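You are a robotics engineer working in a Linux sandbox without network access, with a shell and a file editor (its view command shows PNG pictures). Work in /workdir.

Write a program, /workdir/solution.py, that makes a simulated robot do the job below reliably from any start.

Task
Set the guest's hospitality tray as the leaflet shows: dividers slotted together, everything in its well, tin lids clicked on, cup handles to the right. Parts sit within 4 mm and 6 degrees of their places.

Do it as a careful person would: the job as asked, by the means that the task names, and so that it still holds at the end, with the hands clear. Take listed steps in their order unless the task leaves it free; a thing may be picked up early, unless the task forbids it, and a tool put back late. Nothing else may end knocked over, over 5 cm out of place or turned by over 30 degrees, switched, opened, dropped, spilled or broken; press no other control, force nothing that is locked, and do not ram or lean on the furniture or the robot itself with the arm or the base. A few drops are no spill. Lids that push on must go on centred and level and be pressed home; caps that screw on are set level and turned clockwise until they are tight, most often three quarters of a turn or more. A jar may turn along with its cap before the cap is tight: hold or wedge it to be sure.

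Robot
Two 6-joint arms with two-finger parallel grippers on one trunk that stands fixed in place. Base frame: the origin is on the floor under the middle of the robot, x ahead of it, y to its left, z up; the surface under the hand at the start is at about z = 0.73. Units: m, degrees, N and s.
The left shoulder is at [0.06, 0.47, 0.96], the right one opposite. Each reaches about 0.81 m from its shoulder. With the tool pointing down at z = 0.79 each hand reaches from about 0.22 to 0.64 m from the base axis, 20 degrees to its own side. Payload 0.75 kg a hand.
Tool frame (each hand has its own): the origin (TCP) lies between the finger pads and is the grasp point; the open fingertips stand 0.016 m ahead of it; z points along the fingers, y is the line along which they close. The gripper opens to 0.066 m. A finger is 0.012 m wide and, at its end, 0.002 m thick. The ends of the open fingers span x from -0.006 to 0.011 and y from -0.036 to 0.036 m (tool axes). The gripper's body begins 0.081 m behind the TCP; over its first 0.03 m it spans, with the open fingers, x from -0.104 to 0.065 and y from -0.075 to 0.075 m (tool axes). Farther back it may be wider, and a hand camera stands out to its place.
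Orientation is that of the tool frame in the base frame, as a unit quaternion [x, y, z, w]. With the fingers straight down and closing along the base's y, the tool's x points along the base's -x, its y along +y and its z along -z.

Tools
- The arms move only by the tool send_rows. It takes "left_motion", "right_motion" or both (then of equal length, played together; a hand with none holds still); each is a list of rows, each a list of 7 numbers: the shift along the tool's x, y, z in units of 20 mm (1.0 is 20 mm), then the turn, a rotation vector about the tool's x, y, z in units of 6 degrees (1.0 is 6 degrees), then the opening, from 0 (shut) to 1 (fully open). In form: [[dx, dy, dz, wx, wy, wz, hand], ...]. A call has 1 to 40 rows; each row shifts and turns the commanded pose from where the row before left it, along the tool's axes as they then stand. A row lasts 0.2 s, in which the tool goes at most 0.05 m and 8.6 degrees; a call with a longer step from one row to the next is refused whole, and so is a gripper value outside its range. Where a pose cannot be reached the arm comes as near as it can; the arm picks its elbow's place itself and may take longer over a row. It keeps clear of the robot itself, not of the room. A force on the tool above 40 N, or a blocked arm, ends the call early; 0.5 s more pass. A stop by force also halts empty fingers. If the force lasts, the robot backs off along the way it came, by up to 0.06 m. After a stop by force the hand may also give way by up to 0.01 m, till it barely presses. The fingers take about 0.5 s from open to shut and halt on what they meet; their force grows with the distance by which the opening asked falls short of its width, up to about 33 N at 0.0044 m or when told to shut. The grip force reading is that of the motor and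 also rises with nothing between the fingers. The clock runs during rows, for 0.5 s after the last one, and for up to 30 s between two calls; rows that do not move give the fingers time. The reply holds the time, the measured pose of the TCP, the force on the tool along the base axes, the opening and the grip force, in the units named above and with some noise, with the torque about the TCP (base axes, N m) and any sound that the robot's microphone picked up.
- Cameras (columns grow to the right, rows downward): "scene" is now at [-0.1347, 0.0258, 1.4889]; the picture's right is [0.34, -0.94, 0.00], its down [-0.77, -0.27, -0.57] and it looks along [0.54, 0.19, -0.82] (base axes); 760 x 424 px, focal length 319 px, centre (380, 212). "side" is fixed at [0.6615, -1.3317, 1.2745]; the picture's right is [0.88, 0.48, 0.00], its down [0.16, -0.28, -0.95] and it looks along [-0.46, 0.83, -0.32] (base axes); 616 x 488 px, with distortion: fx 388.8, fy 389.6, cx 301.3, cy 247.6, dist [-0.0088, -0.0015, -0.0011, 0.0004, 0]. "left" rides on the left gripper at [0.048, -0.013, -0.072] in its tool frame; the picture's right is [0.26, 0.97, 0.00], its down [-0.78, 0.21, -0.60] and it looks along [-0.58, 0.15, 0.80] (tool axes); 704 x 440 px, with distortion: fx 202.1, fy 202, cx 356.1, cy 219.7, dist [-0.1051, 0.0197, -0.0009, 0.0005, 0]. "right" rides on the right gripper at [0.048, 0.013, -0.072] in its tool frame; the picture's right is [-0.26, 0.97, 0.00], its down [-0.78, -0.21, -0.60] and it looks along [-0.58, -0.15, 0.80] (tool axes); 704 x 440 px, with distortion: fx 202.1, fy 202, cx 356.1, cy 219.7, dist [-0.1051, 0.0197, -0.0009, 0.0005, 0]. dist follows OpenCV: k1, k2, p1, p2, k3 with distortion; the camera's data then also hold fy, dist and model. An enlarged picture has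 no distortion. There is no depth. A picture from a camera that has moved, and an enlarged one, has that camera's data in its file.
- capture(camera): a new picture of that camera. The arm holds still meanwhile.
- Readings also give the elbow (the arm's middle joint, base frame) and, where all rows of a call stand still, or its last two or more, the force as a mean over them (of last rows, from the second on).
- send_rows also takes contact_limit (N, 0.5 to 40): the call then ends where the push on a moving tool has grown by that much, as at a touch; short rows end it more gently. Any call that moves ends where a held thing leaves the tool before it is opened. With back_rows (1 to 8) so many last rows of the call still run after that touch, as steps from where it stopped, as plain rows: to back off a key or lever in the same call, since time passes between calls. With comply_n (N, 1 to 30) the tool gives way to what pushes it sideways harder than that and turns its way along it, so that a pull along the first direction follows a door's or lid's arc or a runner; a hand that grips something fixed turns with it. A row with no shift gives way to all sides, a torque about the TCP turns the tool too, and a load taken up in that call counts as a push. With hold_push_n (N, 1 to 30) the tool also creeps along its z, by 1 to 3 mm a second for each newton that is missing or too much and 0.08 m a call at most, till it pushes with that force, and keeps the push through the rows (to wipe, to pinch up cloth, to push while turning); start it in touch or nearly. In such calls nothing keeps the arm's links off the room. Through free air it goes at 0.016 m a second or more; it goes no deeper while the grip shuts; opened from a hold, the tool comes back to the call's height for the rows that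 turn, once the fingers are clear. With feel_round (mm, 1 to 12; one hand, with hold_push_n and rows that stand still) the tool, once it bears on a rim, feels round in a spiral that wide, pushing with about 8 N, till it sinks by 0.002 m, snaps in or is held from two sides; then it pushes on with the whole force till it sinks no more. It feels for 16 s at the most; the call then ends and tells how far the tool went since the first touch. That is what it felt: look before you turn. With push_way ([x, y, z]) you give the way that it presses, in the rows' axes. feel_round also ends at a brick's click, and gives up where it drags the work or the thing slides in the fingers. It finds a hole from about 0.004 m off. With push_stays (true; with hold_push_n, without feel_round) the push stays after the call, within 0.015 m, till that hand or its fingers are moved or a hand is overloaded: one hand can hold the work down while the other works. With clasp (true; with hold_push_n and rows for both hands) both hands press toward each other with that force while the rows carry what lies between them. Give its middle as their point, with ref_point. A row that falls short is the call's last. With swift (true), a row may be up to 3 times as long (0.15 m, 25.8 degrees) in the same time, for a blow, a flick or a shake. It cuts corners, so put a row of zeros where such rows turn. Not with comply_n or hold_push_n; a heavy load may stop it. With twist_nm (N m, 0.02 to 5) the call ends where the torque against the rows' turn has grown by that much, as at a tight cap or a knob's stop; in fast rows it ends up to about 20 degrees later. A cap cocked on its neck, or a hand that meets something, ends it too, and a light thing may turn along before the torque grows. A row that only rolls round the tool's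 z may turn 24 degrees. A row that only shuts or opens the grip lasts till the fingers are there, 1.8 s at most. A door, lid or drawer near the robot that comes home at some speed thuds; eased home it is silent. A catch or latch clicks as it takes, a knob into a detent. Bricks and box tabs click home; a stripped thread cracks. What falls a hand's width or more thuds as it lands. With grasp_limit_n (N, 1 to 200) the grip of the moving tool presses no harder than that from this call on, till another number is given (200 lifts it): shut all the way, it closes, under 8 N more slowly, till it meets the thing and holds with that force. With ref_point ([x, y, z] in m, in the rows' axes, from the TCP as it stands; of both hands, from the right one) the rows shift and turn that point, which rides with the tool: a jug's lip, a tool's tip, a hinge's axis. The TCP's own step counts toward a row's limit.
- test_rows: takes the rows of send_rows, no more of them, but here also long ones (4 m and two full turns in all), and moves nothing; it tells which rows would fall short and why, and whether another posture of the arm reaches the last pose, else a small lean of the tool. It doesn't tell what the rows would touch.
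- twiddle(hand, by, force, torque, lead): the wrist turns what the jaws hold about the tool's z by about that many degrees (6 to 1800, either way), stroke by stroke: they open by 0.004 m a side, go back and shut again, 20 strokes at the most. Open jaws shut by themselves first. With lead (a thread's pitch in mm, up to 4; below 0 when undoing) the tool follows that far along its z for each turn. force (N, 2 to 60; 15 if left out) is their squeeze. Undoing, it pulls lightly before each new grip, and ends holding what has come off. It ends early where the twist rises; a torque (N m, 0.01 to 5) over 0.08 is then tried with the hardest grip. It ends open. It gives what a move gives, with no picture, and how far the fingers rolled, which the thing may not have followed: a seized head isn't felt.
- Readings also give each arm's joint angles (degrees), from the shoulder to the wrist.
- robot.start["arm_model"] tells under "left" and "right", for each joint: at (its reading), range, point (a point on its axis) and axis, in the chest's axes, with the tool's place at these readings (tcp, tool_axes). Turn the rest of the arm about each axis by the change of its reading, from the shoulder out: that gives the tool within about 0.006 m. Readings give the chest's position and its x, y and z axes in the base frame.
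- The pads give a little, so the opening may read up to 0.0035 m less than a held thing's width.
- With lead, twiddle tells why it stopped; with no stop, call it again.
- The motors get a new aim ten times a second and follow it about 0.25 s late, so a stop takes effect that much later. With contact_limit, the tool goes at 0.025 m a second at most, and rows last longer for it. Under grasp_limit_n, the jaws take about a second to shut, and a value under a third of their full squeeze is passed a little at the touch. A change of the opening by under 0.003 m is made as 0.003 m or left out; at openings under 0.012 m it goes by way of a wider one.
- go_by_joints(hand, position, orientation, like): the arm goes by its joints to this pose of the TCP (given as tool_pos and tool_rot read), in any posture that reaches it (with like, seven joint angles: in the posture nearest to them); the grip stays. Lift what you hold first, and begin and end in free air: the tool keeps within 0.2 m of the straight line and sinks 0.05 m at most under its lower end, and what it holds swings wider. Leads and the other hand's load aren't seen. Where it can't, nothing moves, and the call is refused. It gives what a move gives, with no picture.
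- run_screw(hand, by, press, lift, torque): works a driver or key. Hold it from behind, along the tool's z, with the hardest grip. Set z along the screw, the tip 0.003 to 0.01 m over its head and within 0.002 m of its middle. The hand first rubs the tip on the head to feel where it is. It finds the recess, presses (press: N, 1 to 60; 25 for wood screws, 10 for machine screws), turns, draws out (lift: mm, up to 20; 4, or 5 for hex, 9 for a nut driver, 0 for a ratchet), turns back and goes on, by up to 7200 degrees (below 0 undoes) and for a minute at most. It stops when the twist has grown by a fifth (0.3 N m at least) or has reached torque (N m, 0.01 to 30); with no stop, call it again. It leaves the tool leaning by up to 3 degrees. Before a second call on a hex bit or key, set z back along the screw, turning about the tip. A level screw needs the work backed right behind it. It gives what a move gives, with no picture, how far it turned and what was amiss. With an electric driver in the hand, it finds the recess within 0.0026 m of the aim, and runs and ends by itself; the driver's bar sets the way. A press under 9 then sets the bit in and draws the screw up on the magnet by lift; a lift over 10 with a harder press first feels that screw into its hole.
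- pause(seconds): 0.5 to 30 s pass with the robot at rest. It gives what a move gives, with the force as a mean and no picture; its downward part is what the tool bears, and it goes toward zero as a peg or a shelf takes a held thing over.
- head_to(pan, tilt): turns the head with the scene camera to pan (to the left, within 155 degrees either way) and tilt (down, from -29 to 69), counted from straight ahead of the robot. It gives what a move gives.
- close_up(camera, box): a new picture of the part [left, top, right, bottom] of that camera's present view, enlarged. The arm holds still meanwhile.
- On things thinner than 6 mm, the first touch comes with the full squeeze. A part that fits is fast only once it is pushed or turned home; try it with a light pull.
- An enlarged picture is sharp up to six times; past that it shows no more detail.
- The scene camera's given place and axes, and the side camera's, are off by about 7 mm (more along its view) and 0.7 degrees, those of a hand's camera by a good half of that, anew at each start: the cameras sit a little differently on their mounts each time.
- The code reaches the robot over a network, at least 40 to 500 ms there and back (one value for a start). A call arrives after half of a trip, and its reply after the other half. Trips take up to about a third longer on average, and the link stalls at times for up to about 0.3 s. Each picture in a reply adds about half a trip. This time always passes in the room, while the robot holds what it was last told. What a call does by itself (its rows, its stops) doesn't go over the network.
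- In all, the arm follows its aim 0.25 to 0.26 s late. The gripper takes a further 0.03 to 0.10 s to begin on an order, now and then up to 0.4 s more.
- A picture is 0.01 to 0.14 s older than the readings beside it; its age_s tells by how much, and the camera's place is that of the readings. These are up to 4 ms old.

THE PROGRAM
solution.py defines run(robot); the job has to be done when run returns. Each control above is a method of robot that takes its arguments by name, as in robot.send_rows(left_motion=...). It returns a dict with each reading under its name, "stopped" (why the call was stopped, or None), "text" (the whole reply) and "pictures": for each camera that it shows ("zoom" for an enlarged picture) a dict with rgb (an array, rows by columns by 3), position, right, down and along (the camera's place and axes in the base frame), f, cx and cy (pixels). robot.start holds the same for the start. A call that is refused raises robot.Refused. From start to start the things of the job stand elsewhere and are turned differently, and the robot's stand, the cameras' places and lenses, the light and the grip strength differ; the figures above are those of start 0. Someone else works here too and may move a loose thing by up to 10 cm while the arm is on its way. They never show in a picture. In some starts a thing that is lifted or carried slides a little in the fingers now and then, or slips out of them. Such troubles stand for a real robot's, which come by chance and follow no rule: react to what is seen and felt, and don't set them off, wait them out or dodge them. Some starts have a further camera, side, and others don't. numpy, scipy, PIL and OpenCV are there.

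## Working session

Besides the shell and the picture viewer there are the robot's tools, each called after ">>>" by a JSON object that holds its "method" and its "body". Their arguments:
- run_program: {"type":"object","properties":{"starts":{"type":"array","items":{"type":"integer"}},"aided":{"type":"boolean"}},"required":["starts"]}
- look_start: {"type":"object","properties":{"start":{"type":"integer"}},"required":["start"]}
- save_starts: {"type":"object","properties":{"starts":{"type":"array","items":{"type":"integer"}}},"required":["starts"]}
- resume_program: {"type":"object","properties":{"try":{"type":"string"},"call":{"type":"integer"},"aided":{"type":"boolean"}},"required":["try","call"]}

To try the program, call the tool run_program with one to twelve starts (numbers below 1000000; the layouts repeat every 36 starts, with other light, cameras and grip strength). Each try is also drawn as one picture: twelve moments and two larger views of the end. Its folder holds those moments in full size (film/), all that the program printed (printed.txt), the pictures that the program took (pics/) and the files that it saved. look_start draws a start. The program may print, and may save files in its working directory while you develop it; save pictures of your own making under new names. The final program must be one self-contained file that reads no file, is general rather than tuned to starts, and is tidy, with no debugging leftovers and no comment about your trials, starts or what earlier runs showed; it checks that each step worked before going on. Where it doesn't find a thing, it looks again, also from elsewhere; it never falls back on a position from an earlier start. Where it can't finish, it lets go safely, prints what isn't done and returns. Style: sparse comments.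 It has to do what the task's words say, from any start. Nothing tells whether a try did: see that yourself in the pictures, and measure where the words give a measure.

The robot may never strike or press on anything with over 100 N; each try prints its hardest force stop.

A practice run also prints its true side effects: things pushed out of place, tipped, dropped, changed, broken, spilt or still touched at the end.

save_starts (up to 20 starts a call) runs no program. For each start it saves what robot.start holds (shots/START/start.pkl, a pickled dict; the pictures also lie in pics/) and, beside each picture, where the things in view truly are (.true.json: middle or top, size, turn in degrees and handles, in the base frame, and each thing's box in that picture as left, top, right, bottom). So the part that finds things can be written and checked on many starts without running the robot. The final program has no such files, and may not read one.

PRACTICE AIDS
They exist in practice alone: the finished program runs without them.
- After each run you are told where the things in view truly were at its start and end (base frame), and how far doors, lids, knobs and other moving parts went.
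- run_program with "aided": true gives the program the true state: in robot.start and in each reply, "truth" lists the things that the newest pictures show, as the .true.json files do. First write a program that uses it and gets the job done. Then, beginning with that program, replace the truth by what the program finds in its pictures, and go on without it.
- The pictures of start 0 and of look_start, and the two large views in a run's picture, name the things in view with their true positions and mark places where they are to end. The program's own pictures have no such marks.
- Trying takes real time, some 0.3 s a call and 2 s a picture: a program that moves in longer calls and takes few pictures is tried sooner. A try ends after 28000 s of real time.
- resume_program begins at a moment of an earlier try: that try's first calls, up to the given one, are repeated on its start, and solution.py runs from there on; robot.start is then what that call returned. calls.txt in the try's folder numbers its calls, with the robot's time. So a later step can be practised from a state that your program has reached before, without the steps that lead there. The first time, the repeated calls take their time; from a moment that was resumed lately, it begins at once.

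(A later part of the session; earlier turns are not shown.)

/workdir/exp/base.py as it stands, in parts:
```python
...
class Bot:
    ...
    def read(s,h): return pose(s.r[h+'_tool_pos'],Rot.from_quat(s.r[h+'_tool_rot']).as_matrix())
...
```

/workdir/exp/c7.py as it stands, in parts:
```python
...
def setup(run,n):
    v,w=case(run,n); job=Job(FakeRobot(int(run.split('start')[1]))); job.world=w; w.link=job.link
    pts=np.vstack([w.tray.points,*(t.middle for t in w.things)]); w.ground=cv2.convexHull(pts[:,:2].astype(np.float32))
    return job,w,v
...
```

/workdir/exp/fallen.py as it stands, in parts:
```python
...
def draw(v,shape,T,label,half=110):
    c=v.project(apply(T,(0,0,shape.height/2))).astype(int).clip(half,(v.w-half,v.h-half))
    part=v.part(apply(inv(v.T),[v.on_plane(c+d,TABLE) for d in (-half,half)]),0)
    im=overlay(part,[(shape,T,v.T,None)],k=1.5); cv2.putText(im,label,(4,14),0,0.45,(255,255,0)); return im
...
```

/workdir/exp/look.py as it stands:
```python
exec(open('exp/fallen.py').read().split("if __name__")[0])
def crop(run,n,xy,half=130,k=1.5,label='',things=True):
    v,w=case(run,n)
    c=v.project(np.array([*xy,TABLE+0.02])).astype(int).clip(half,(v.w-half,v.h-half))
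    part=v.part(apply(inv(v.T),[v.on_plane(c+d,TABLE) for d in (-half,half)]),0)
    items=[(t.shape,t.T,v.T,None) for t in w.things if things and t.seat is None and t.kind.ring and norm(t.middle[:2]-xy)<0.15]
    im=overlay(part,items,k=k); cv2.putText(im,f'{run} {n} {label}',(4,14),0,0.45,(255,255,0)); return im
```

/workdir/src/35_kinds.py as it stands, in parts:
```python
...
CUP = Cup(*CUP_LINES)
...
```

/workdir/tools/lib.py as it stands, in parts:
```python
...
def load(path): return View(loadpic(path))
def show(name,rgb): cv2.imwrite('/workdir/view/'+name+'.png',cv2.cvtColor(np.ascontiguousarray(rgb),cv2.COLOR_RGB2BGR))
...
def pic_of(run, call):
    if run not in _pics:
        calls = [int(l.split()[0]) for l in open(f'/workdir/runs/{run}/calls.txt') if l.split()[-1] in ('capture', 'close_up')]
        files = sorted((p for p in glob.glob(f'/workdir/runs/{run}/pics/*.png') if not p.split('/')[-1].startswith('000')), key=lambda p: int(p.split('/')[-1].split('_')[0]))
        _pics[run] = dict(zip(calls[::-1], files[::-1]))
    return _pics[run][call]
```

```bash
cd /workdir; awk '/^PICK c479/{f=1} /TROUBLE/{f=0} f' runs/044_start13/out.txt | cut -c1-130 | head -6; grep -n "^48[0-3] " runs/044_start13/calls.txt; grep -A1 -B3 "HANDLE c2[68]2" runs/044_start21/out.txt | cut -c1-120; sed -i "s/for run,n in (.*/for run,n in (('044_start21',255),('044_start21',276)):/" exp/c7.py; python exp/c7.py; python - <<'EOF'
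exec(open('exp/c7.py').read().split("if __name__")[0])
job,w,v=setup('044_start21',255)
t=[t for t in w.things if t.kind.name=='cup' and t.fallen][0]
show('a',np.hstack([draw(v,CUP,t.T,'',150),cv2.resize(load(pic_of('044_start21',262)).rgb,(720,450))]))
EOF
```

```text
PICK c479 bottle left [421.77 149.83 740.48] w44 grasp [ -2.35   0.86 157.  ] lean 0 q [-40.  40.  69.  -2.  71.  11.]
   travel c481 left [423.73 147.77 931.52] err [ 0.03 -0.13 -1.48  0.23  0.29  0.07]
     fit357 c482 bottle   m0.08 n25 d [ 0.04 -0.1   0.02 -0.02  0.01 -0.  ] sd [0.49 0.37 0.42]
     fit358 c482 bottle   m0.26 n66 d [-2.01  0.83  0.52  1.55 -5.16 -0.  ] sd [0.61 0.74 1.12]
480:480 509.6 s send_rows
481:481 510.5 s go_by_joints
482:482 510.6 s close_up
483:483 512.4 s send_rows
   travel c261 left [269.29 127.62 824.9 ] err [-1.02 -0.6   0.55  0.07  0.14  0.01]
     fit133 c262 cup      m0.93 n211 d [ 1.96 -0.41 -3.46 -1.31  0.06 -1.23] sd [0.18 0.19 0.2 ]
     fit134 c262 cup      m0.93 n211 d [-0. -0. -0. -0.  0.  0.] sd [0.17 0.19 0.2 ]
  HANDLE c262 support 0.36 turned 14
TROUBLE c262 Looking again: the cup is out of reach.
--
   travel c281 left [269.4  127.62 824.75] err [-1.22 -0.22  0.76  0.08  0.09 -0.19]
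     fit201 c282 cup      m0.95 n217 d [ 1.82 -0.53 -3.18 -1.41  0.06 -1.35] sd [0.18 0.19 0.2 ]
     fit202 c282 cup      m0.95 n217 d [ 0.   -0.   -0.01 -0.    0.   -0.  ] sd [0.17 0.19 0.2 ]
  HANDLE c282 support 0.36 turned 14
TROUBLE c282 Looking again: the cup is out of reach.
044_start21 axis [-0.51 -0.73  0.45] handle [ 0.64 -0.68 -0.36]
left 0.042 356 down 158 reach 97 clear [13.3786 13.0062 12.9906 12.9533 12.735 ] puts 40
right 0.042 356 down 158 reach 58 clear [13.3786 13.0062 12.735  12.7065 12.5682] puts 23
plan 2.5 right 2.0 1 s
044_start21 axis [-0.51 -0.73  0.45] handle [ 0.64 -0.68 -0.36]
left 0.042 356 down 158 reach 97 clear [13.2156 12.843  12.8263 12.7903 12.5717] puts 40
right 0.042 356 down 158 reach 58 clear [13.2156 12.843  12.5717 12.5426 12.4048] puts 23
plan 2.6 right 2.0 1 sTraceback (most recent call last):
  File "<stdin>", line 4, in <module>
    return _nx.concatenate(arrs, 1, dtype=dtype, casting=casting)
           ~~~~~~~~~~~~~~~^^^^^^^^^^^^^^^^^^^^^^^^^^^^^^^^^^^^^^^
ValueError: all the input array dimensions except for the concatenation axis must match exactly, but along dimension 0, the array at index 0 has size 452 and the array at index 1 has size 450
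```

View /workdir/view/a.png

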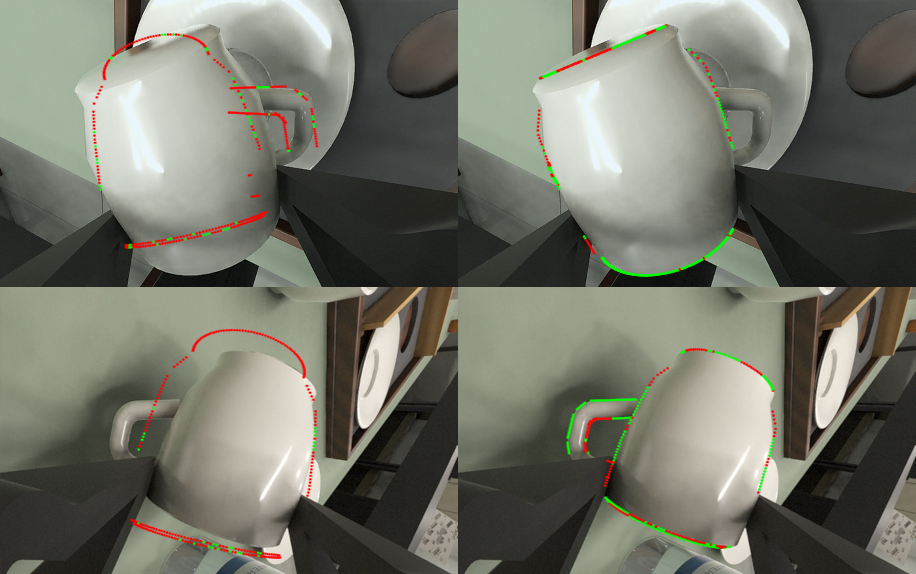

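```bash
cd /workdir; wc -l src/*; cat tools/full.sh tools/build.sh; ls runs 2>/dev/null | tail -5; ls
```

```text
   102 src/10_geom.py
   228 src/20_view.py
   255 src/30_shapes.py
    90 src/35_kinds.py
   394 src/40_arm.py
   397 src/50_find.py
   203 src/60_plan.py
   287 src/70_world.py
   624 src/80_job.py
  2580 total
#!/bin/bash
cd /workdir; (cat dev/common.py dev/full.py; echo "$1") > /tmp/dev.py; tools/build.sh /tmp/dev.py
#!/bin/bash
# build.sh [dev file]: joins src/*.py (and a dev file) into solution.py
cd /workdir; cat src/*.py $1 > solution.py; python -m py_compile solution.py && wc -l solution.py
043_start5
044_start11
044_start13
044_start21
044_start6
__pycache__
dev
exp
pics
runs
shots
solution.py
src
start0
tools
view
```

```bash
cd /workdir; cat src/80_job*
```

```text
def next_try(misses, loose):
    """Where a well most likely is, given the spots where its part did not go in."""
    grid = np.array([(x, y) for x in np.arange(-3, 3.1, 0.2) for y in np.arange(-3, 3.1, 0.2)]) * MM

    def enters(spots):
        return 1 / (1 + np.exp((np.linalg.norm(grid[:, None] - spots, axis=-1) - loose) / (0.25 * MM)))

    chance = np.exp(-(grid ** 2).sum(1) / (2 * (0.7 * MM) ** 2)) * (1 - 0.8 * enters(np.array(misses))).prod(1)
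    return grid[(chance @ enters(grid)).argmax()]


class Job:
    def __init__(self, robot):
        self.link = Link(robot)
        self.world = World(self.link)
        self.grasps = {grip: Grasps(kind, grip) for kind in KINDS.values() for grip in kind.standing + kind.lying}
        self.parked, self.acquainted, self.upset, self.tries, self.home = set(), set(), True, 0, None
        self.failures, self.chance = [], np.random.default_rng(0)

    # Getting about

    def travel(self, arm, T, floor=0.0):
        load = apply(arm.hold, arm.held.shape.skin) if arm.held else None
        self.parked.discard(arm)
        arm.sweep(route(arm, T, self.world.obstacles(), load, floor))

    def approach(self, arm, T):
        """Takes the empty hand to T. Loose things may have been moved, so it passes over those near its way and looks first."""
        way = np.linspace(arm.pose[:2, 3], T[:2, 3], 20)
        tops = [t.top for t in self.world.loose() if np.linalg.norm(way - t.T[:2, 3], axis=1).min() < 0.13 + t.shape.radius]
        floor = max(tops, default=0) + 0.03
        if floor > T[2, 3] + 0.005:
            self.travel(arm, arm.truly(arm.within_reach(raised(T, floor - T[2, 3])[None])[0]), floor)
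            self.glance(arm)
        self.travel(arm, T)

    def park(self, arm):
        if arm not in self.parked:
            side = np.sign(arm.chain.base[1])
            self.travel(arm, pose(arm.chain.base + (0.2, 0.23 * side, 0.07), hand_down(0.5 * side)), TABLE + 0.25)
            self.parked.add(arm)

    def ready(self, arm):
        """Gives the room to one arm. On its first turn it learns its errors by looking at the tray from several sides."""
        for other in self.link.arms:
            if other is not arm:
                self.park(other)
        if arm not in self.acquainted:
            tray = self.world.tray
            inward = unit((tray.T[:3, 3] - arm.chain.base) * (1, 1, 0))
            way = np.arctan2(inward[1], inward[0])
            for turn, back, height, lean in ((0, 0.2, 0.22, 0), (55, 0.14, 0.2, 15), (-55, 0.14, 0.13, 0)):
                yaw = way + turn * DEG
                T = pose(tray.T[:3, 3] - back * np.array([np.cos(yaw), np.sin(yaw), 0]) + UP * height, hand_down(yaw, lean * DEG))
                T = self.hover(arm, arm.truly(arm.within_reach(T[None])[0]), 0, 0.03)
                self.travel(arm, T)
                if self.world.observe(arm, tray, [arm.picture()], 0.55):
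                    self.acquainted.add(arm)
            if arm not in self.acquainted:
                raise Trouble(f"the {arm.name} camera does not show the tray")
        return arm

    def hover(self, arm, T, least, margin=9 * MM):
        """The lowest pose above T at which the hand and its load keep well off everything."""
        q = arm.within_reach(lifted([T] * 40, least + np.arange(40) * 5 * MM))
        load = apply(arm.hold, arm.held.shape.skin) if arm.held else None
        clear = self.world.obstacles().clearance(arm, q, max(arm.width, arm.opening * SPAN), load)
        return arm.truly(q[np.minimum(clear, margin).argmax()])

    def view(self, arm, point, yaws=np.arange(0, 360, 30) * DEG, distances=(0.125, 0.15, 0.19, 0.24, 0.3)):
        """Takes the hand to where its camera looks at a point, along one of these directions."""
        poses, costs = [], []
        for yaw, lean, far in ((a, b * DEG, c) for a in yaws for b in (0, 15, 30, 45) for c in distances):
            R = hand_down(yaw, lean)
            poses.append(pose(point - R @ apply(arm.mount, (0, 0, far)), R))
            costs.append(far * 30 + abs(lean - 15 * DEG) * 3)
        costs = np.array(costs) + rate(arm, np.array(poses), self.world.obstacles(), SPAN, 0, 8 * MM)
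        if not np.isfinite(costs.min()):
            raise Stuck(f"the {arm.name} camera cannot get a view")
        arm.opening = 1.0
        self.approach(arm, poses[costs.argmin()])

    # Choosing

    def pick_costs(self, arm, thing, grip, T):
        grasps = self.grasps[grip]
        poses = T @ turns(thing.kind.round)[None] @ grasps.take[:, None]
        return grasps.cost[:, None] + rate(arm, poses, self.world.obstacles(thing), grip.before, 0.03)

    def lay_costs(self, arm, saucer, grip, hold, slot):
        poses = np.array([laying(hold, tilts, slot.hides)[[0, -4, -1]] for tilts in TILTS])
        poses = self.world.goal(slot) @ slot.turns[:, None, None] @ poses
        return rate(arm, poses, self.world.obstacles(saucer), grip.after, 0.03).max(-1) + (((TILTS - 9 * DEG) / (18 * DEG, 6 * DEG)) ** 2).sum(1)

    def put_costs(self, arm, thing, grip, keeps, slot):
        if thing.shape is SAUCER:
            kinds, index = np.unique(keeps, axis=0, return_inverse=True)
            return np.array([self.lay_costs(arm, thing, grip, inv(keep), slot).ravel() for keep in kinds])[index.ravel()]
        poses = self.world.goal(slot) @ slot.turns[None] @ keeps[:, None]
        cost = rate(arm, poses, self.world.obstacles(thing), grip.after, slot.depth + 0.012)
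        if slot.kind.shape is LID:
            cost += 10 * np.exp((arm.joints(poses)[..., 1] - arm.chain.high[1] + 5 * DEG).clip(max=0.2) / (1.5 * DEG))
        return cost

    def choose(self, thing, T, slot):
        """The best way to take a thing at T to a slot: cost, arm, grip, and the grasp as taken and held."""
        grips, best = thing.kind.lying if tilt_of(T) > 20 * DEG else thing.kind.standing, (np.inf,)
        for arm, grip in ((arm, grip) for arm in self.link.arms for grip in grips):
            grasps, picks = self.grasps[grip], self.pick_costs(arm, thing, grip, T)
            rows = np.flatnonzero(np.isfinite(picks).any(1))
            if len(rows):
                costs = picks[rows].min(1) + self.put_costs(arm, thing, grip, grasps.keep[rows], slot).min(1)
                failed = sum(a is arm and any(norm((B - C)[:2, 3]) < 0.02 for C in (T, self.world.goal(slot))) for a, B in self.failures)
                costs += failed * self.chance.uniform(8, 14, len(rows))
                row = rows[costs.argmin()]
                turn = turns(thing.kind.round)[picks[row].argmin()]
                if costs.min() < best[0]:
                    best = costs.min(), arm, grip, turn @ grasps.take[row], turn @ grasps.keep[row]
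        return best

    def free_places(self, thing, rank, count, apart=0.0):
        """The best places on the table for a thing; rank(places, their room) is lowest for these."""
        world, places = self.world, []
        grid = np.array([(x, y, TABLE) for x in np.arange(0.28, 0.7, 0.03) for y in np.arange(-0.6, 0.61, 0.03)
                         if cv2.pointPolygonTest(world.ground, (x, y), True) > 0.01])
        obstacles = world.obstacles(thing)
        obstacles.boxes = obstacles.boxes[1:]
        room = obstacles.distance(grid + UP * 0.005) - thing.shape.radius
        grid, room = grid[room > 0.02], room[room > 0.02]
        for p in grid[np.argsort(rank(grid, room))]:
            if len(places) < count and all(norm(p - other) > apart for other in places):
                places.append(p)
        return [Slot(thing.kind.name, *apply(inv(world.tray.T), p) / MM, 2) for p in places]

    def on_the_rim(self, divider):
        """Where a divider can lie on the tray's rim, with room for a finger under its upper edge."""
        world, stops = self.world, []
        for x, y, yaw in ((x, y, a * DEG) for x in (-120, -60, 0, 60) for y in (-106.3, 106.3) for a in (0, 180)):
            stop = Slot(divider.kind.name, x, y, RIM + 2, 2, yaw)
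            stop.seat, stop.hides = stop.seat @ pose(R=rot((np.copysign(np.pi / 2, divider.T[2, 1]), 0, 0))) @ pose(-UP * 0.017), 0.0
            if world.obstacles(divider, world.tray).distance(apply(world.goal(stop), divider.shape.skin)).min() > 0.008:
                stops.append(stop)
        return stops

    def stopovers(self, thing, slot):
        """Where a thing can be set down in order to be taken again in another way."""
        if isinstance(thing.shape, Divider) and tilt_of(thing.T) > 20 * DEG:
            return self.on_the_rim(thing)
        if isinstance(thing.shape, Divider):
            stop = copy.copy(slot)
            stop.seat = slot.seat @ flat(0, 0, 0, np.pi)
            return [stop] if thing.shape.slot_up else []
        world = self.world
        stops = [Slot(thing.kind.name, x, y, FLOOR, FOAM - FLOOR) for x, y, r in WELLS["saucer"] + WELLS["bottle"][1:] if r * MM > thing.shape.profile[0, 0] * MM]
        stops += self.free_places(thing, lambda P, room: np.max([np.linalg.norm(P - arm.chain.base, axis=1) for arm in self.link.arms], 0), 6)
        return [stop for stop in stops if all(t is thing or t is world.tray or not overlap(Thing(thing.kind, world.goal(stop), None), t) for t in world.things)]

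    def plan(self, thing, slot):
        """The best way for a thing: its cost, the thing, its next stop, and how it is to be taken."""
        cost, *how = self.choose(thing, thing.T, slot)
        best = cost, thing, slot, *how
        for stop in self.stopovers(thing, slot) if cost > 12 else []:
            first, *how = self.choose(thing, thing.T, stop)
            if first + 4 < best[0]:
                cost = first + 4 + self.choose(thing, self.world.goal(stop), slot)[0]
                if cost < best[0]:
                    best = cost, thing, stop, *how
        return best

    def right(self, thing):
        """A plan that stands a fallen thing on the table, or else lays it so that this can be done next."""
        world, best = self.world, (np.inf,)
        shoulder = min(self.link.arms, key=lambda arm: self.pick_costs(arm, thing, thing.kind.lying[0], thing.T).min()).chain.base
        stops = self.free_places(thing, lambda P, room: np.abs(np.linalg.norm(P - shoulder, axis=1) - 0.48) - 3 * room, 6, 0.08)
        for stop in stops:
            stop.turns = turns(True)
            cost, *how = self.choose(thing, thing.T, stop)
            best = min(best, (cost, thing, stop, *how), key=lambda way: way[0])
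        for stop, yaw in [(stop, a * DEG) for stop in stops[:3] for a in range(0, 360, 30)] if best[0] > 18 else []:
            T, lying = resting(thing.shape, rot((0, 0, yaw)) @ thing.T[:3, :3], *world.goal(stop)[:3, 3]), copy.copy(stop)
            lying.seat, lying.turns = inv(world.tray.T) @ T, turns(thing.kind.round)
            then = self.choose(thing, T, stop)[0]
            if then + 4 < best[0]:
                cost, *how = self.choose(thing, thing.T, lying)
                best = min(best, (cost + then, thing, lying, *how), key=lambda way: way[0])
        return best

    def make_room(self, thing, slot):
        """A plan that sets aside a loose thing which keeps the hands from this one."""
        world, ends = self.world, np.array([thing.middle, self.world.goal(slot)[:3, 3]])

        def apart(P):
            return np.linalg.norm((P[..., None, :] - ends)[..., :2], axis=-1).min(-1)

        def helps(other, T):
            place, other.T = other.T, T
            cost, other.T = self.plan(thing, slot)[0], place
            return np.isfinite(cost)

        others = [t for t in world.loose() if t is not thing and t.kind.ring and t.shape is not SAUCER and apart(t.middle) < 0.25]
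        for other in sorted(others, key=lambda t: apart(t.middle) - t.shape.height):
            if helps(other, raised(other.T, -1)):
                for stop in self.free_places(other, lambda P, room: 0.05 * np.linalg.norm(P - other.middle, axis=1) - room + (apart(P) < 0.16), 40):
                    cost, *how = self.choose(other, other.T, stop)
                    if cost < 12 and helps(other, world.goal(stop)):
                        return cost, other, stop, *how
        raise Trouble(f"the {slot.kind.name} is out of reach")

    # Looking

    def look(self, arm, thing, margin=8):
        """Measures a standing thing in a close-up of the hand's camera."""
        view = arm.enlarged(thing.points, margin)
        if not self.world.observe(arm, thing, [view]):
            self.world.forget(thing)
            raise Trouble(f"the {thing.kind.name} is not where it was")
        view.T = arm.pose @ arm.mount
        return view

    def glance(self, arm):
        moved = self.tries < 5 and self.world.glance(arm)
        if moved:
            raise Trouble(f"the {moved.kind.name} has been moved")

    def look_down(self, arm, slot):
        """Measures the held thing and the place where it is to go."""
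        world, thing = self.world, arm.held
        thing.hidden = slot.hides and slot.hides + world.goal(slot)[2, 3] - (arm.pose @ arm.hold)[2, 3]
        views = [arm.picture(), arm.enlarged(apply(arm.pose @ arm.hold, thing.shape.skin), 20)]
        if not self.holding(arm) or not world.observe_hold(arm, views[::-1]) and thing.hidden <= 0:
            raise Trouble(f"the {thing.kind.name} is not to be seen in the fingers")
        seen = world.observe(arm, world.tray, views) or not slot.on_tray
        if not seen or isinstance(thing.shape, Divider):
            if not world.observe_from_head(arm) and not seen:
                raise Trouble("the tray is not where it was")
        if slot.base:
            world.observe(arm, slot.base.thing, views[::-1])

    def find_slot(self, arm, divider):
        """Looks at a divider from the side, to tell by its slot which way round it stands."""
        shape = divider.shape
        for _ in range(2):
            notch = apply(divider.T, (shape.slot * MM, 0, 0.02))
            self.view(arm, notch, yaw_of(divider.T) + np.array([90, -90, 70, -70, 110, -110]) * DEG)
            views = [arm.picture(), arm.enlarged(notch[None], 70)]
            if self.world.observe(arm, divider, views, 0.4):
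                sight = self.world.sights(divider, views[1:], arm.pose @ arm.mount, divider.cov)
                cov = turned(spread(np.array([2.5, 0.5, 0.7]), 0.1), divider.T[:3, :3])
                if locate(shape.notch(), divider.T, cov, sight).good(0.35, 8):
                    return
            divider.T = divider.T @ flat(0, 0, 0, np.pi)
        raise Trouble(f"the slot of the {divider.kind.name} is not to be seen")

    def find_handle(self, arm, cup):
        """Looks at a cup from the side, to tell which way its handle points."""
        cup.cov = cup.cov + turned(spread(0, np.array([0, 0, 8])), cup.T[:3, :3])
        for sides in ((90, -90, 120, -120, 150, -150), (30, -30, 60, -60), (0, 180, 165, -165)):
            self.view(arm, cup.middle, yaw_of(cup.T) + np.array(sides) * DEG)
            view = self.look(arm, cup, 45)
            trial = copy.copy(cup)
< truncated lines 263-324 >
        self.look(arm, thing, 25)
        self.glance(arm)
        arm.straight(before @ thing.T @ take, 0.02)
        self.look(arm, thing)
        self.lower(arm, thing.T @ take, pose(PAD), (0.8, 0.5, 0.7, 1.2, 2, 1.2), 0.007, back)
        arm.relax()
        arm.grip(0, grip.force)
        about_pads = carry(inv(keep)[:3, 3] - PAD)
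        arm.held, arm.hold, thing.seat, thing.hidden, self.home = thing, inv(keep), None, 0.0, (thing.T, arm.pose)
        arm.hold_cov = about_pads @ spread(np.array([1.0, 0.5, 1.0]), np.array([1, 1.5, 1])) @ about_pads.T * (6 if grip.scoops else 1)
        thing.shape = kind.shape
        arm.play.fade(0.5)
        if self.holding(arm) or grip.scoops:
            low, turned_low = (apply(thing.T @ T, kind.shape.skin)[:, 2].min() for T in (np.eye(4), take @ inv(keep)))
            arm.straight(raised(arm.pose, 0.024 + low - turned_low), 0.013)
        if not self.holding(arm):
            raise Trouble(f"the fingers did not get the {kind.name}")
        view = arm.enlarged(apply(arm.pose @ arm.hold, kind.shape.skin), 50 if thing.rolls else 20)
        if thing.rolls:
            self.world.guess_hold(arm, view)
        if not self.world.observe_hold(arm, [view]):
            raise Trouble(f"the {kind.name} is not to be seen in the fingers")

    def lower(self, arm, T, point, allowed, stride, back=UP):
        """Comes down to T through free air, step by step."""
        height = (arm.pose - T)[:3, 3] @ back
        for left in np.linspace(height, 0, int(max(height, 0) / stride) + 2)[1:]:
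            arm.step(arm.q + arm.correction(pose(back * left) @ T, point, allowed)[0])
        arm.settle(T, point, allowed, 4)

    def sink(self, arm, T, allowed):
        """Lets the held thing down to T, or until it bears on something."""
        stalled = 0
        while stalled < 3:
            left = arm.pose[2, 3] - T[2, 3]
            if left < -0.0015 or left < 0.0008 and stalled:
                break
            if stalled == 2:
                arm.push(5)
            else:
                arm.step(arm.q + arm.correction(raised(T, left - 0.003), arm.hold, allowed)[0], free=False)
            stalled = stalled + 1 if arm.pose[2, 3] - T[2, 3] > left - 0.0012 else 0

    def press(self, arm):
        """Presses the held lid home, till no gap shows under its rim."""
        lid = arm.held
        lid.shape, lid.hidden = LID_ON_TIN, 0.0
        arm.grip(0, 40)
        for force in (9, 14, 19)[min(self.tries - 1, 2):]:
            arm.push(force)
            arm.relax()
            view = arm.enlarged(apply(arm.pose @ arm.hold, LID.skin), 30)
            if self.world.observe_hold(arm, [view]) and not self.world.gapes(lid, view):
                break

    def put(self, arm, slot):
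        world, thing, kind = self.world, arm.held, slot.kind
        self.ready(arm)
        if kind.shape is SAUCER:
            return self.lay(arm, slot)
        costs = self.put_costs(arm, thing, thing.grip, inv(arm.hold)[None], slot)[0]
        if not np.isfinite(costs.min()):
            raise Stuck(f"the {kind.name} cannot be put down as it is held")
        turn, shift, misses = slot.turns[costs.argmin()], np.zeros(3), []

        def aim(height):
            return pose(shift + UP * height) @ world.goal(slot) @ turn @ inv(arm.hold)

        self.travel(arm, self.hover(arm, aim(0), slot.depth + 0.014))
        self.look_down(arm, slot)
        loose = kind.loose / MM if slot.on_tray else 5
        allowed = (0.6, 0.25, 0.8, 1, 0.3, 0.08) if isinstance(thing.shape, Divider) else (0.3 * loose, 0.3 * loose, 0.8, 1, 1, 2)
        # A bottle that is held by its body cannot swing into its well; it slides in when it is let go.
        wedges = kind.shape is BOTTLE and thing.grip in kind.lying
        for attempt in range(8):
            arm.straight(aim(slot.depth + 0.007), 0.02, attempt == 0)
            self.lower(arm, aim(slot.depth + 0.004), arm.hold, np.multiply(allowed, 2), 0.004)
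            self.look_down(arm, slot)
            self.lower(arm, aim(slot.depth + 0.0012), arm.hold, allowed, 0.004)
            self.sink(arm, aim(0), allowed)
            arm.relax()
            with arm.strained():
                self.look_down(arm, slot)
                miss = gap(thing.T, world.goal(slot) @ turn)
            if miss[2] < slot.entered + wedges * 0.0025:
                if slot.needs_press:
                    with contextlib.suppress(Trouble):
                        self.press(arm)
                self.let_go(arm, 0.0 if slot.needs_press else slot.hides)
                return self.inspect(arm, thing, slot)
            misses.append(miss[:2])
            shift[:2] = next_try(misses, kind.loose)
        raise Stuck(f"the {kind.name} does not go in")

    def lay(self, arm, slot):
        """Lays the held saucer into its well."""
        world, saucer = self.world, arm.held

        def hold():
            x, y, _ = apply(inv(arm.hold), PAD)
            return arm.hold @ flat(0, 0, 0, np.arctan2(-y, -x))

        costs = self.lay_costs(arm, saucer, saucer.grip, hold(), slot)
        if not np.isfinite(costs.min()):
            raise Stuck("the saucer cannot be put down as it is held")
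        turn, tilt = np.unravel_index(costs.argmin(), costs.shape)

        def path():
            return world.goal(slot) @ slot.turns[turn] @ laying(hold(), TILTS[tilt], slot.hides)

        self.travel(arm, self.hover(arm, path()[0], 0.03))
        self.look_down(arm, slot)
        arm.straight(raised(path()[0], 0.028), 0.02)
        self.look_down(arm, slot)
        self.lower(arm, raised(path()[0], 0.0005), arm.hold, (0.5, 0.5, 0.7, 1.5, 1.5, 2), 0.007)
        poses = path()[1:]
        self.let_go(arm, slot.hides)
        for T in poses:
            arm.step(arm.q + arm.correction(T, pose(PAD), (0.6, 0.6, 0.6, 2, 2, 2))[0], free=False)
        saucer.T, saucer.cov = world.goal(slot), spread(np.array([2, 2, 2]), np.array([3, 3, 1]))
        self.inspect(arm, saucer, slot)

    def shove(self, arm, saucer, slot):
        """Slides a saucer that rides on the edge of its well, with the shut fingers in its recess."""
        world = self.world
        miss = (world.goal(slot) - saucer.T)[:3, 3] * (1, 1, 0)
        ahead, tip = unit(miss - UP * (miss @ saucer.T[:3, 2]) / saucer.T[2, 2]), pose((0.003, 0, 0.0166))
        poses = np.array([pose(apply(saucer.T, (0, 0, 0.0084) + saucer.T[:3, :3].T @ ahead * 0.012), hand_down(yaw, lean)) @ inv(tip)
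                          for yaw in np.arange(0, 360, 15) * DEG for lean in (0, 15 * DEG)])
        costs = rate(arm, poses, world.obstacles(saucer), 0, 0.03) + 3 * np.abs(poses[:, :3, 0] @ ahead) + 10 * (1 + poses[:, 2, 2])
        if not np.isfinite(costs.min()):
            raise Trouble("the saucer is out of reach")
        start = inv(saucer.T) @ poses[costs.argmin()]
        arm.opening = 0.0
        self.travel(arm, self.hover(arm, saucer.T @ start, 0.02))
        self.look(arm, saucer)
        self.lower(arm, saucer.T @ start, tip, (0.8, 0.8, 0.4, 2, 2, 3), 0.007)
        start, way = arm.pose, 0.0075 + norm(miss)
        for far in np.linspace(0, way, int(way / 0.003) + 2)[1:]:
            arm.step(arm.q + arm.correction(pose(ahead * far) @ start, tip, (0.6, 0.6, 0.4, 2, 2, 3))[0], free=False)
        arm.straight(pose(ahead * (way - 0.004)) @ start, free=False)
        saucer.T, saucer.cov = world.goal(slot), spread(np.array([2, 2, 2]), np.array([3, 3, 1]))
        self.inspect(arm, saucer, slot)

    def let_go(self, arm, hidden):
        thing = arm.held
        thing.T = arm.pose @ arm.hold
        arm.grip(thing.grip.after)
        arm.held, thing.cov, thing.hidden = None, spread(np.array([0.8, 0.8, 1]), np.array([1, 1, 0.5])), hidden
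        arm.play.fade(0.5)

    def put_back(self, arm):
        """Sets the held thing down where it was taken."""
        thing, (place, taken) = arm.held, self.home
        poses = np.array([place @ inv(arm.hold), taken])
        costs = rate(arm, poses, self.world.obstacles(), thing.grip.after, 0.02)
        T = poses[int(not np.isfinite(costs[0]))]
        self.travel(arm, self.hover(arm, T, 0.025))
        self.lower(arm, raised(T, 0.01), arm.hold, (0.6, 0.4, 0.8, 1, 1, 1), 0.007)
        self.set_down(arm, T)

    def set_down(self, arm, T):
        self.sink(arm, raised(T, -0.002), (0.6, 0.4, 0.8, 1, 1, 1))
        arm.relax()
        self.let_go(arm, 0.0)
        arm.straight(raised(arm.pose, 0.03), 0.016)

    def inspect(self, arm, thing, slot):
        """Lifts the empty hand off a thing and sees whether that sits in its slot."""
        world = self.world
        thing.seat = inv(world.tray.T) @ thing.T if slot.on_tray else None
        world.tray.cov = world.tray.cov + spread(np.array([0.4, 0.4, 0]), np.array([0, 0, 0.1]))
        arm.straight(raised(arm.pose, 0.03), 0.016)
        self.judge(arm, thing, slot)

    def judge(self, arm, thing, slot):
        world = self.world
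        world.observe(arm, world.tray, [arm.picture()])
        if slot.needs_press:
            thing.shape, thing.hidden = LID_ON_TIN, 0.0
            self.view(arm, thing.T[:3, 3], yaw_of(world.tray.T) + np.array([60, 90, 120, -60, -90, -120]) * DEG, (0.125, 0.15, 0.19))
            if world.gapes(thing, self.look(arm, thing)):
                return
            thing, slot = world.join(thing, slot)
        self.look(arm, thing)
        if thing.shape is CUP and slot.on_tray:
            self.find_handle(arm, thing)
        if slot.holds(inv(world.tray.T) @ thing.T):
            slot.thing = thing

    # The whole job

    def nearer_arm(self, point):
        return min(self.link.arms, key=lambda arm: norm(point - arm.chain.base) + 0.1 * (arm in self.parked))

    def fill(self, slot):
        """Takes a thing to its slot, or to a stopover on its way there."""
        world, things = self.world, self.world.spare(slot.kind)
        for arm in self.link.arms:
            if arm.held:
                return self.noting(arm, world.goal(slot), self.put, slot) if arm.held in things else self.put_back(arm)
        ends = np.array([world.goal(slot)[:3, 3], *(t.middle for t in things)])
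        in_the_way = [t for t in world.loose() if np.linalg.norm((ends - t.middle)[:, :2], axis=1).min() < t.shape.size / 2 + slot.kind.shape.radius]
        fallen = max((t for t in in_the_way if t.fallen and t.kind.ring), key=lambda t: t.top, default=None)
        if fallen and fallen not in things and slot.tries < 5:
            return self.move(fallen, None)
        if not things:
            slot.tries += 2
            return self.search(slot.kind)
        for thing in things:
            arm = self.nearer_arm(thing.middle)
            if thing.seat is not None and (slot.holds(thing.seat) or slot.needs_press and norm((thing.seat - slot.seat)[:3, 3]) < 0.012):
                self.view(self.ready(arm), thing.middle)
                self.judge(arm, thing, slot)
                if slot.thing or slot not in world.slots:
                    return
            if thing.shape is SAUCER and norm((thing.T - world.goal(slot))[:2, 3]) < 0.02 and slot.tries % 3:
                return self.shove(self.ready(arm), thing, slot)
        things = [t for t in things if t is fallen or t.seat is not None and norm((t.seat - slot.seat)[:2, 3]) < 0.03] or things
        self.move(min(things, key=lambda t: self.choose(t, t.T, slot)[0] if things[1:] else 0), slot)

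    def move(self, thing, slot):
        """Takes a thing towards a slot or, with none given, stands it on the table."""
        arm = self.nearer_arm(apply(thing.T, (getattr(thing.shape, "slot", 0) * MM, 0, 0)))
        if thing.fallen:
            self.find_attitude(self.ready(arm), thing)
        elif thing.seat is None and isinstance(thing.shape, Divider):
            self.find_slot(self.ready(arm), thing)
        if thing.seat is None and thing.shape is CUP and tilt_of(thing.T) < 20 * DEG:
            self.find_handle(self.ready(arm), thing)
        way = self.plan(thing, slot) if slot else (np.inf,)
        if way[0] > 12 and thing.kind.ring and (thing.fallen or not slot):
            way = min(way, self.right(thing), key=lambda way: way[0] + 5 * (way[2:3] != (slot,)))
        if not np.isfinite(way[0]) and not slot:
            raise Trouble(f"the {thing.kind.name} is out of reach")
        _, thing, target, arm, *how = way if np.isfinite(way[0]) else self.make_room(thing, slot)
        self.noting(arm, thing.T, self.pick, thing, *how)
        self.noting(arm, self.world.goal(target), self.put, target)

    def noting(self, arm, place, step, *arguments):
        """Does a step and, if it gets stuck, keeps in mind to try another way."""
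        try:
            step(arm, *arguments)
        except Stuck:
            self.failures.append((arm, place))
            raise

    def recover(self, unload):
        """Gets the hands clear and looks at everything anew."""
        for arm in self.link.arms:
            if arm.held and not self.holding(arm):
                arm.held.T = arm.pose @ arm.hold
                self.world.forget(arm.held)
                arm.held = None
            if arm not in self.parked:
                if not arm.held:
                    arm.grip(arm.width + 0.006)
                arm.straight(raised(arm.pose, 0.04), 0.02, False)
            if arm.held and unload:
                self.put_back(arm)
            self.park(arm)
        if self.world.head is None:
            self.link.call("head_to", pan=0, tilt=52)
        self.world.survey()
        self.upset = None

    def attempted(self, step, *arguments):
        try:
            step(*arguments)
            return True
        except (Trouble, self.link.robot.Refused, ValueError, cv2.error) as trouble:
            print(f"Looking again: {trouble}.")
            self.upset = trouble
            return False

    def work(self):
        """Sets the tray, always working on the first open slot, and tells what could not be done."""
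        slots, checked = self.world.slots, False
        while True:
            unload = checked or isinstance(self.upset, Stuck) or self.tries % 3 == 0
            if self.upset and not any(self.attempted(self.recover, unload) for _ in range(4)):
                break
            todo = [slot for slot in slots if slot.thing is None and slot.tries < 9 and (slot.base is None or slot.base.thing)]
            if todo:
                todo[0].tries = self.tries = todo[0].tries + 1
                self.attempted(self.fill, todo[0])
            elif checked:
                break
            else:
                self.upset = True
            checked = not todo
        for arm in self.link.arms:
            if arm.held:
                self.attempted(self.set_down, arm, pose((*arm.pose[:2, 3], TABLE), arm.pose[:3, :3]))
        return [slot.kind.name for slot in slots if slot.thing is None]


def run(robot):
    undone = Job(robot).work()
    print("Not done: " + ", ".join(undone) if undone else "The tray is set.")
```

```bash
cd /workdir; sed -n 255,328p src/80_job.py; cat src/35_kinds.py
```

```text
    def find_handle(self, arm, cup):
        """Looks at a cup from the side, to tell which way its handle points."""
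        cup.cov = cup.cov + turned(spread(0, np.array([0, 0, 8])), cup.T[:3, :3])
        for sides in ((90, -90, 120, -120, 150, -150), (30, -30, 60, -60), (0, 180, 165, -165)):
            self.view(arm, cup.middle, yaw_of(cup.T) + np.array(sides) * DEG)
            view = self.look(arm, cup, 45)
            trial = copy.copy(cup)
            support = face_handle(trial, *masked(view, view.T, cup.shape, cup.T, in_front(self.world.things, cup, view.T[:3, 3]), 0.025))
            if support > (0.2 if norm(gap(trial.T, cup.T)[3:]) < 5 * DEG or self.tries > 3 else 0.28):
                cup.T = trial.T
                return self.look(arm, cup)
        raise Trouble("the cup's handle is not to be seen")

    def find_attitude(self, arm, thing):
        """Looks from close by at a fallen thing, which the head may have mistaken."""
        world, yaws = self.world, np.arange(0, 360, 30) * DEG
        others, spot = [t for t in world.things if t is not thing], (*thing.middle[:2], thing.points[:, 2].min())
        for _ in range(2):
            self.view(arm, thing.middle, yaws, np.clip(1.9 * thing.shape.size, 0.17, 0.3) * np.array([1, 1.2, 1.45]))
            view = arm.enlarged(thing.points, 45)
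            if not (thing.kind.ring and world.observe(arm, thing, [view], 0.7)):
                if thing.kind.ring:
                    found, rating = fit_fallen(unexplained(view, others), thing.kind, others, *spot)
                else:
                    found, rating = fit_board(view, thing.kind, others, *spot, world.holders())
                if rating > 0.45:
                    thing.T, thing.cov = found.T, found.cov
            if world.observe(arm, thing, [view]):
                if thing.shape is CUP:
                    face_handle(thing, *masked(view, arm.pose @ arm.mount, CUP, thing.T, in_front(others, thing, view.T[:3, 3]), 0.025), True)
                return
            yaws = np.arctan2(-arm.pose[1, 0], -arm.pose[0, 0]) + np.arange(60, 301, 30) * DEG
        world.things, world.phantoms = others, world.phantoms + [thing]
        raise Trouble(f"what looked like the {thing.kind.name} is something else")

    def search(self, kind):
        """Looks over the table with the hands' cameras for a thing that the head does not see, first where it was last."""
        world, last = self.world, [t.middle[:2] for t in self.world.lost if t.kind is kind][-1:]
        spots = np.array([(0.35, 0.11), (0.35, 0.31), (0.35, 0.51), (0.6, 0.51), (0.7, 0.31), (0.55, 0.31), (0.55, 0.11)])
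        side = np.sign(last[0][1]) if last else 1
        for spot in [*last, *spots * (1, side), *spots * (1, -side)]:
            point, area = np.r_[spot, TABLE], spot + [[-0.17], [0.17]]
            arm = self.ready(self.nearer_arm(point))
            with contextlib.suppress(Stuck):
                self.view(arm, point, distances=(0.3, 0.36))
                view = arm.enlarged(point + corners((-0.13, -0.13, 0), (0.13, 0.13, 0.05)))
                world.find(view, area)
                if last and norm(spot - last[0]) < 0.2:
                    world.find_lost(view, area)
            if world.spare(kind):
                return
        world.phantoms = []
        raise Trouble(f"no {kind.name} is to be seen")

    # Handling

    def holding(self, arm):
        return arm.held and -0.006 < arm.width - arm.held.grip.width < 0.005 and arm.width > 0.0004

    def pick(self, arm, thing, grip, take, keep):
        kind, thing.grip = thing.kind, grip
        self.ready(arm)
        arm.opening = grip.before / SPAN
        tips = apply(thing.T @ take, [(x * MM, y * grip.before / 2, 0.0167) for x in (-2, 8) for y in (-1, 1)])
        across = (thing.T @ keep)[:3, 1]
        back = -(thing.T @ take)[:3, 2] if grip.scoops else unit(UP - across * across[2])
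        depth = 0.011 if grip.scoops else (apply(thing.T, kind.shape.skin) @ back).max() - (tips @ back).min()
        before = pose(back * (depth + 0.004))
        self.approach(arm, self.hover(arm, before @ thing.T @ take, 0.014))
        self.look(arm, thing, 25)
        self.glance(arm)
        arm.straight(before @ thing.T @ take, 0.02)
        self.look(arm, thing)


class Grip:
    """A hold at some height and width of a part. One that scoops has a finger go under an edge, which the pinch then turns."""

    def __init__(self, height, width, force, scoops=0):
        self.height, self.width, self.force, self.scoops = height * MM, width * MM, force, scoops
        self.before, self.after = min(SPAN, (scoops or width + 13) * MM), min(SPAN, (14 if scoops else width + 6) * MM)


class Kind:
    """A sort of part: its shape, a ring (radius, height) that shows its colour, and its grips when it stands and when it lies."""

    def __init__(self, name, shape, ring=None, colour=None, grip=None, loose=1.0, lying=()):
        self.name, self.shape, self.ring, self.colour, self.loose = name, shape, ring, colour, loose * MM
        self.round, self.standing = type(shape) is Turned, [Grip(*grip)] if grip else []
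        self.lying = [Grip(*values) for values in lying] or self.standing


def portion(foot, waist, top, height):
    rings, flange = [(r, height) for r in (top, 11.27, 9.97, 4.47)], height - 1.7
    return Turned([(foot, 0), (waist, flange - 0.01), (16.02, flange), (16.02, height)], [(foot, 0.8), (16.02, flange), *rings], [(2, flange - 2)])


CAPSULE, MILK = portion(11.45, 12.88, 16.02, 28.75), portion(12.4, 14.18, 15.5, 26.6)
TIN = Turned([(24.07, 0), (24.07, 49.7), (22.53, 50.05), (22.53, 59.75)],
             [(24.07, 1), (24.07, 49.7), (22.53, 50.07), (22.53, 59.75, 2.2, 2.2), (21.38, 59.751)], [(2, 48), (52, 57)])
LID = Turned([(24.03, 0), (24.03, 14.87)], [(24.03, 0), (24.03, 14.87, 1.76, 1.76)], [(1, 13)])
LID_ON_TIN = Turned([(24.05, -40), (24.05, 14.87)], [(24.03, 14.87, 1.76, 1.76)], [(-40, 13)])
SHUT_TIN = Turned([(24.05, 0), (24.05, 65.37)], [(24.07, 1), (24.03, 65.37, 1.76, 1.76)], [(2, 63)])
BOWL = Turned([(24.12, 0), (24.22, 8.22), (28.12, 23.71), (28.0, 45.7)], [(24.12, 1.03)], [(2, 7), (11, 21), (26, 43)],
              [(21.03, 4.7, 24.98, 45.7)], (26.54, 45.76, 1.57, 1.14))
BOWL_LID = Turned([(23, 0), (23, 6.3), (28.07, 6.31), (28.07, 9.26), (6.7, 13.3), (7.5, 27.6)],
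                  [(7.5, 27.6, 2.7, 2.7), (28.07, 6.32), (28.07, 9.26, 1.2, 1.2)], [(15, 25)])
SAUCER = Turned([(28, 0), (28, 7), (53.3, 18), (53.3, 19.7)], [(53.3, 18), (53.3, 19.7)], [], [(22.35, 11.7, 53.3, 19.7), (20.9, 7.7, 22.35, 11.7)])
CUP_LINES = ([(18.7, 0), (20.55, 5), (24.86, 11), (26.8, 20), (29, 35), (29.44, 56)], [(18.7, 0)], [(6, 54)],
             [(16.73, 5.7, 26.32, 56)], (27.88, 56, 1.56, 1.14))
CUP = Cup(*CUP_LINES)
BODIES = {CUP: Turned(*CUP_LINES)}
BOTTLE = Turned([(27.4, 0), (27.4, 95), (22.5, 115), (13, 130), (13, 139.39), (15.55, 139.4), (15.55, 156.3)],
                [(27.4, 0, 4.4, -4.4), (27.4, 36.2), (27.4, 44.9), (27.4, 78.2), (15.55, 139.4), (15.55, 156.3, 2.4, 2.4)], [(5, 128), (140, 153)])
WHITE, BLUE, WOOD = (0.0, 0.02), (-0.42, -0.58), (0.25, 0.47)
KINDS = {kind.name: kind for kind in [
    Kind("tray", TrayShape()),
    Kind("long divider", Divider(342, CROSSING[0], True), None, WOOD, (27, 4, 40), 0.55, [(30, 4, 40, 22), (17, 34, 20)]),
    Kind("short divider", Divider(202, CROSSING[1], False), None, WOOD, (27, 4, 40), 0.55, [(30, 4, 40, 22), (17, 34, 20)]),
    Kind("mild capsule", CAPSULE, (13.6, 28.75), (0.45, 0.62), (25, 32, 14), 2.0),
    Kind("strong capsule", CAPSULE, (13.6, 28.75), (0.35, -0.5), (25, 32, 14), 2.0),
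    Kind("milk", MILK, (13.3, 26.6), BLUE, (23, 32, 14), 1.3),
    Kind("green tin", TIN, (24.07, 45), (-0.45, -0.05), (42, 48, 25), 0.9),
    Kind("red tin", TIN, (24.07, 45), (0.6, 0.35), (42, 48, 25), 0.9),
    Kind("sugar bowl", BOWL, (26.4, 45.7), WHITE, (38, 56, 25), 1.1),
    Kind("green lid", LID, (15, 14.87), (-0.55, -0.05), (11.5, 48, 20), 0.8),
    Kind("red lid", LID, (15, 14.87), (0.72, 0.35), (11.5, 48, 20), 0.8),
    Kind("shut green tin", SHUT_TIN, (15, 65.37), (-0.55, -0.05), (45, 48, 25), 0.9),
    Kind("shut red tin", SHUT_TIN, (15, 65.37), (0.72, 0.35), (45, 48, 25), 0.9),
    Kind("sugar lid", BOWL_LID, (22, 10.2), WHITE, (23, 15, 25), 1.8),
    Kind("saucer", SAUCER, (42, 19.7), WHITE, (18, 3.3, 30, 16.3), 1.0),
    Kind("cup", CUP, (28, 56), WHITE, (46, 59, 25), 2.0, [(42, 58.5, 33)]),
    Kind("bottle", BOTTLE, (9, 156.3), BLUE, (149, 31, 40), 0.7, [(62, 54.8, 40)])]}
HOLDERS = {"long divider": (220, 35, 10), "short divider": (130, 35, 10)}


class Thing:
    """A part as far as it is known; `seat` is its place on the tray once it is there."""

    def __init__(self, kind, T, cov, shape=None):
        self.kind, self.T, self.cov, self.shape = kind, T, cov, shape or kind.shape
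        self.seat, self.hidden, self.grip = None, 0.0, None

    @property
    def middle(self):
        return apply(self.T, (0, 0, self.shape.height / 2))

    @property
    def points(self):
        return apply(self.T, self.shape.skin)

    @property
    def top(self):
        return self.points[:, 2].max()

    @property
    def rolls(self):
        return bool(self.kind.ring) and tilt_of(self.T) > 30 * DEG

    @property
    def fallen(self):
        """Whether a loose thing does not stand upright on the table or in its holder."""
        return self.seat is None and (tilt_of(self.T) > 5 * DEG or self.T[2, 3] > TABLE + 0.005 if self.kind.ring else tilt_of(self.T) > 12 * DEG)
```

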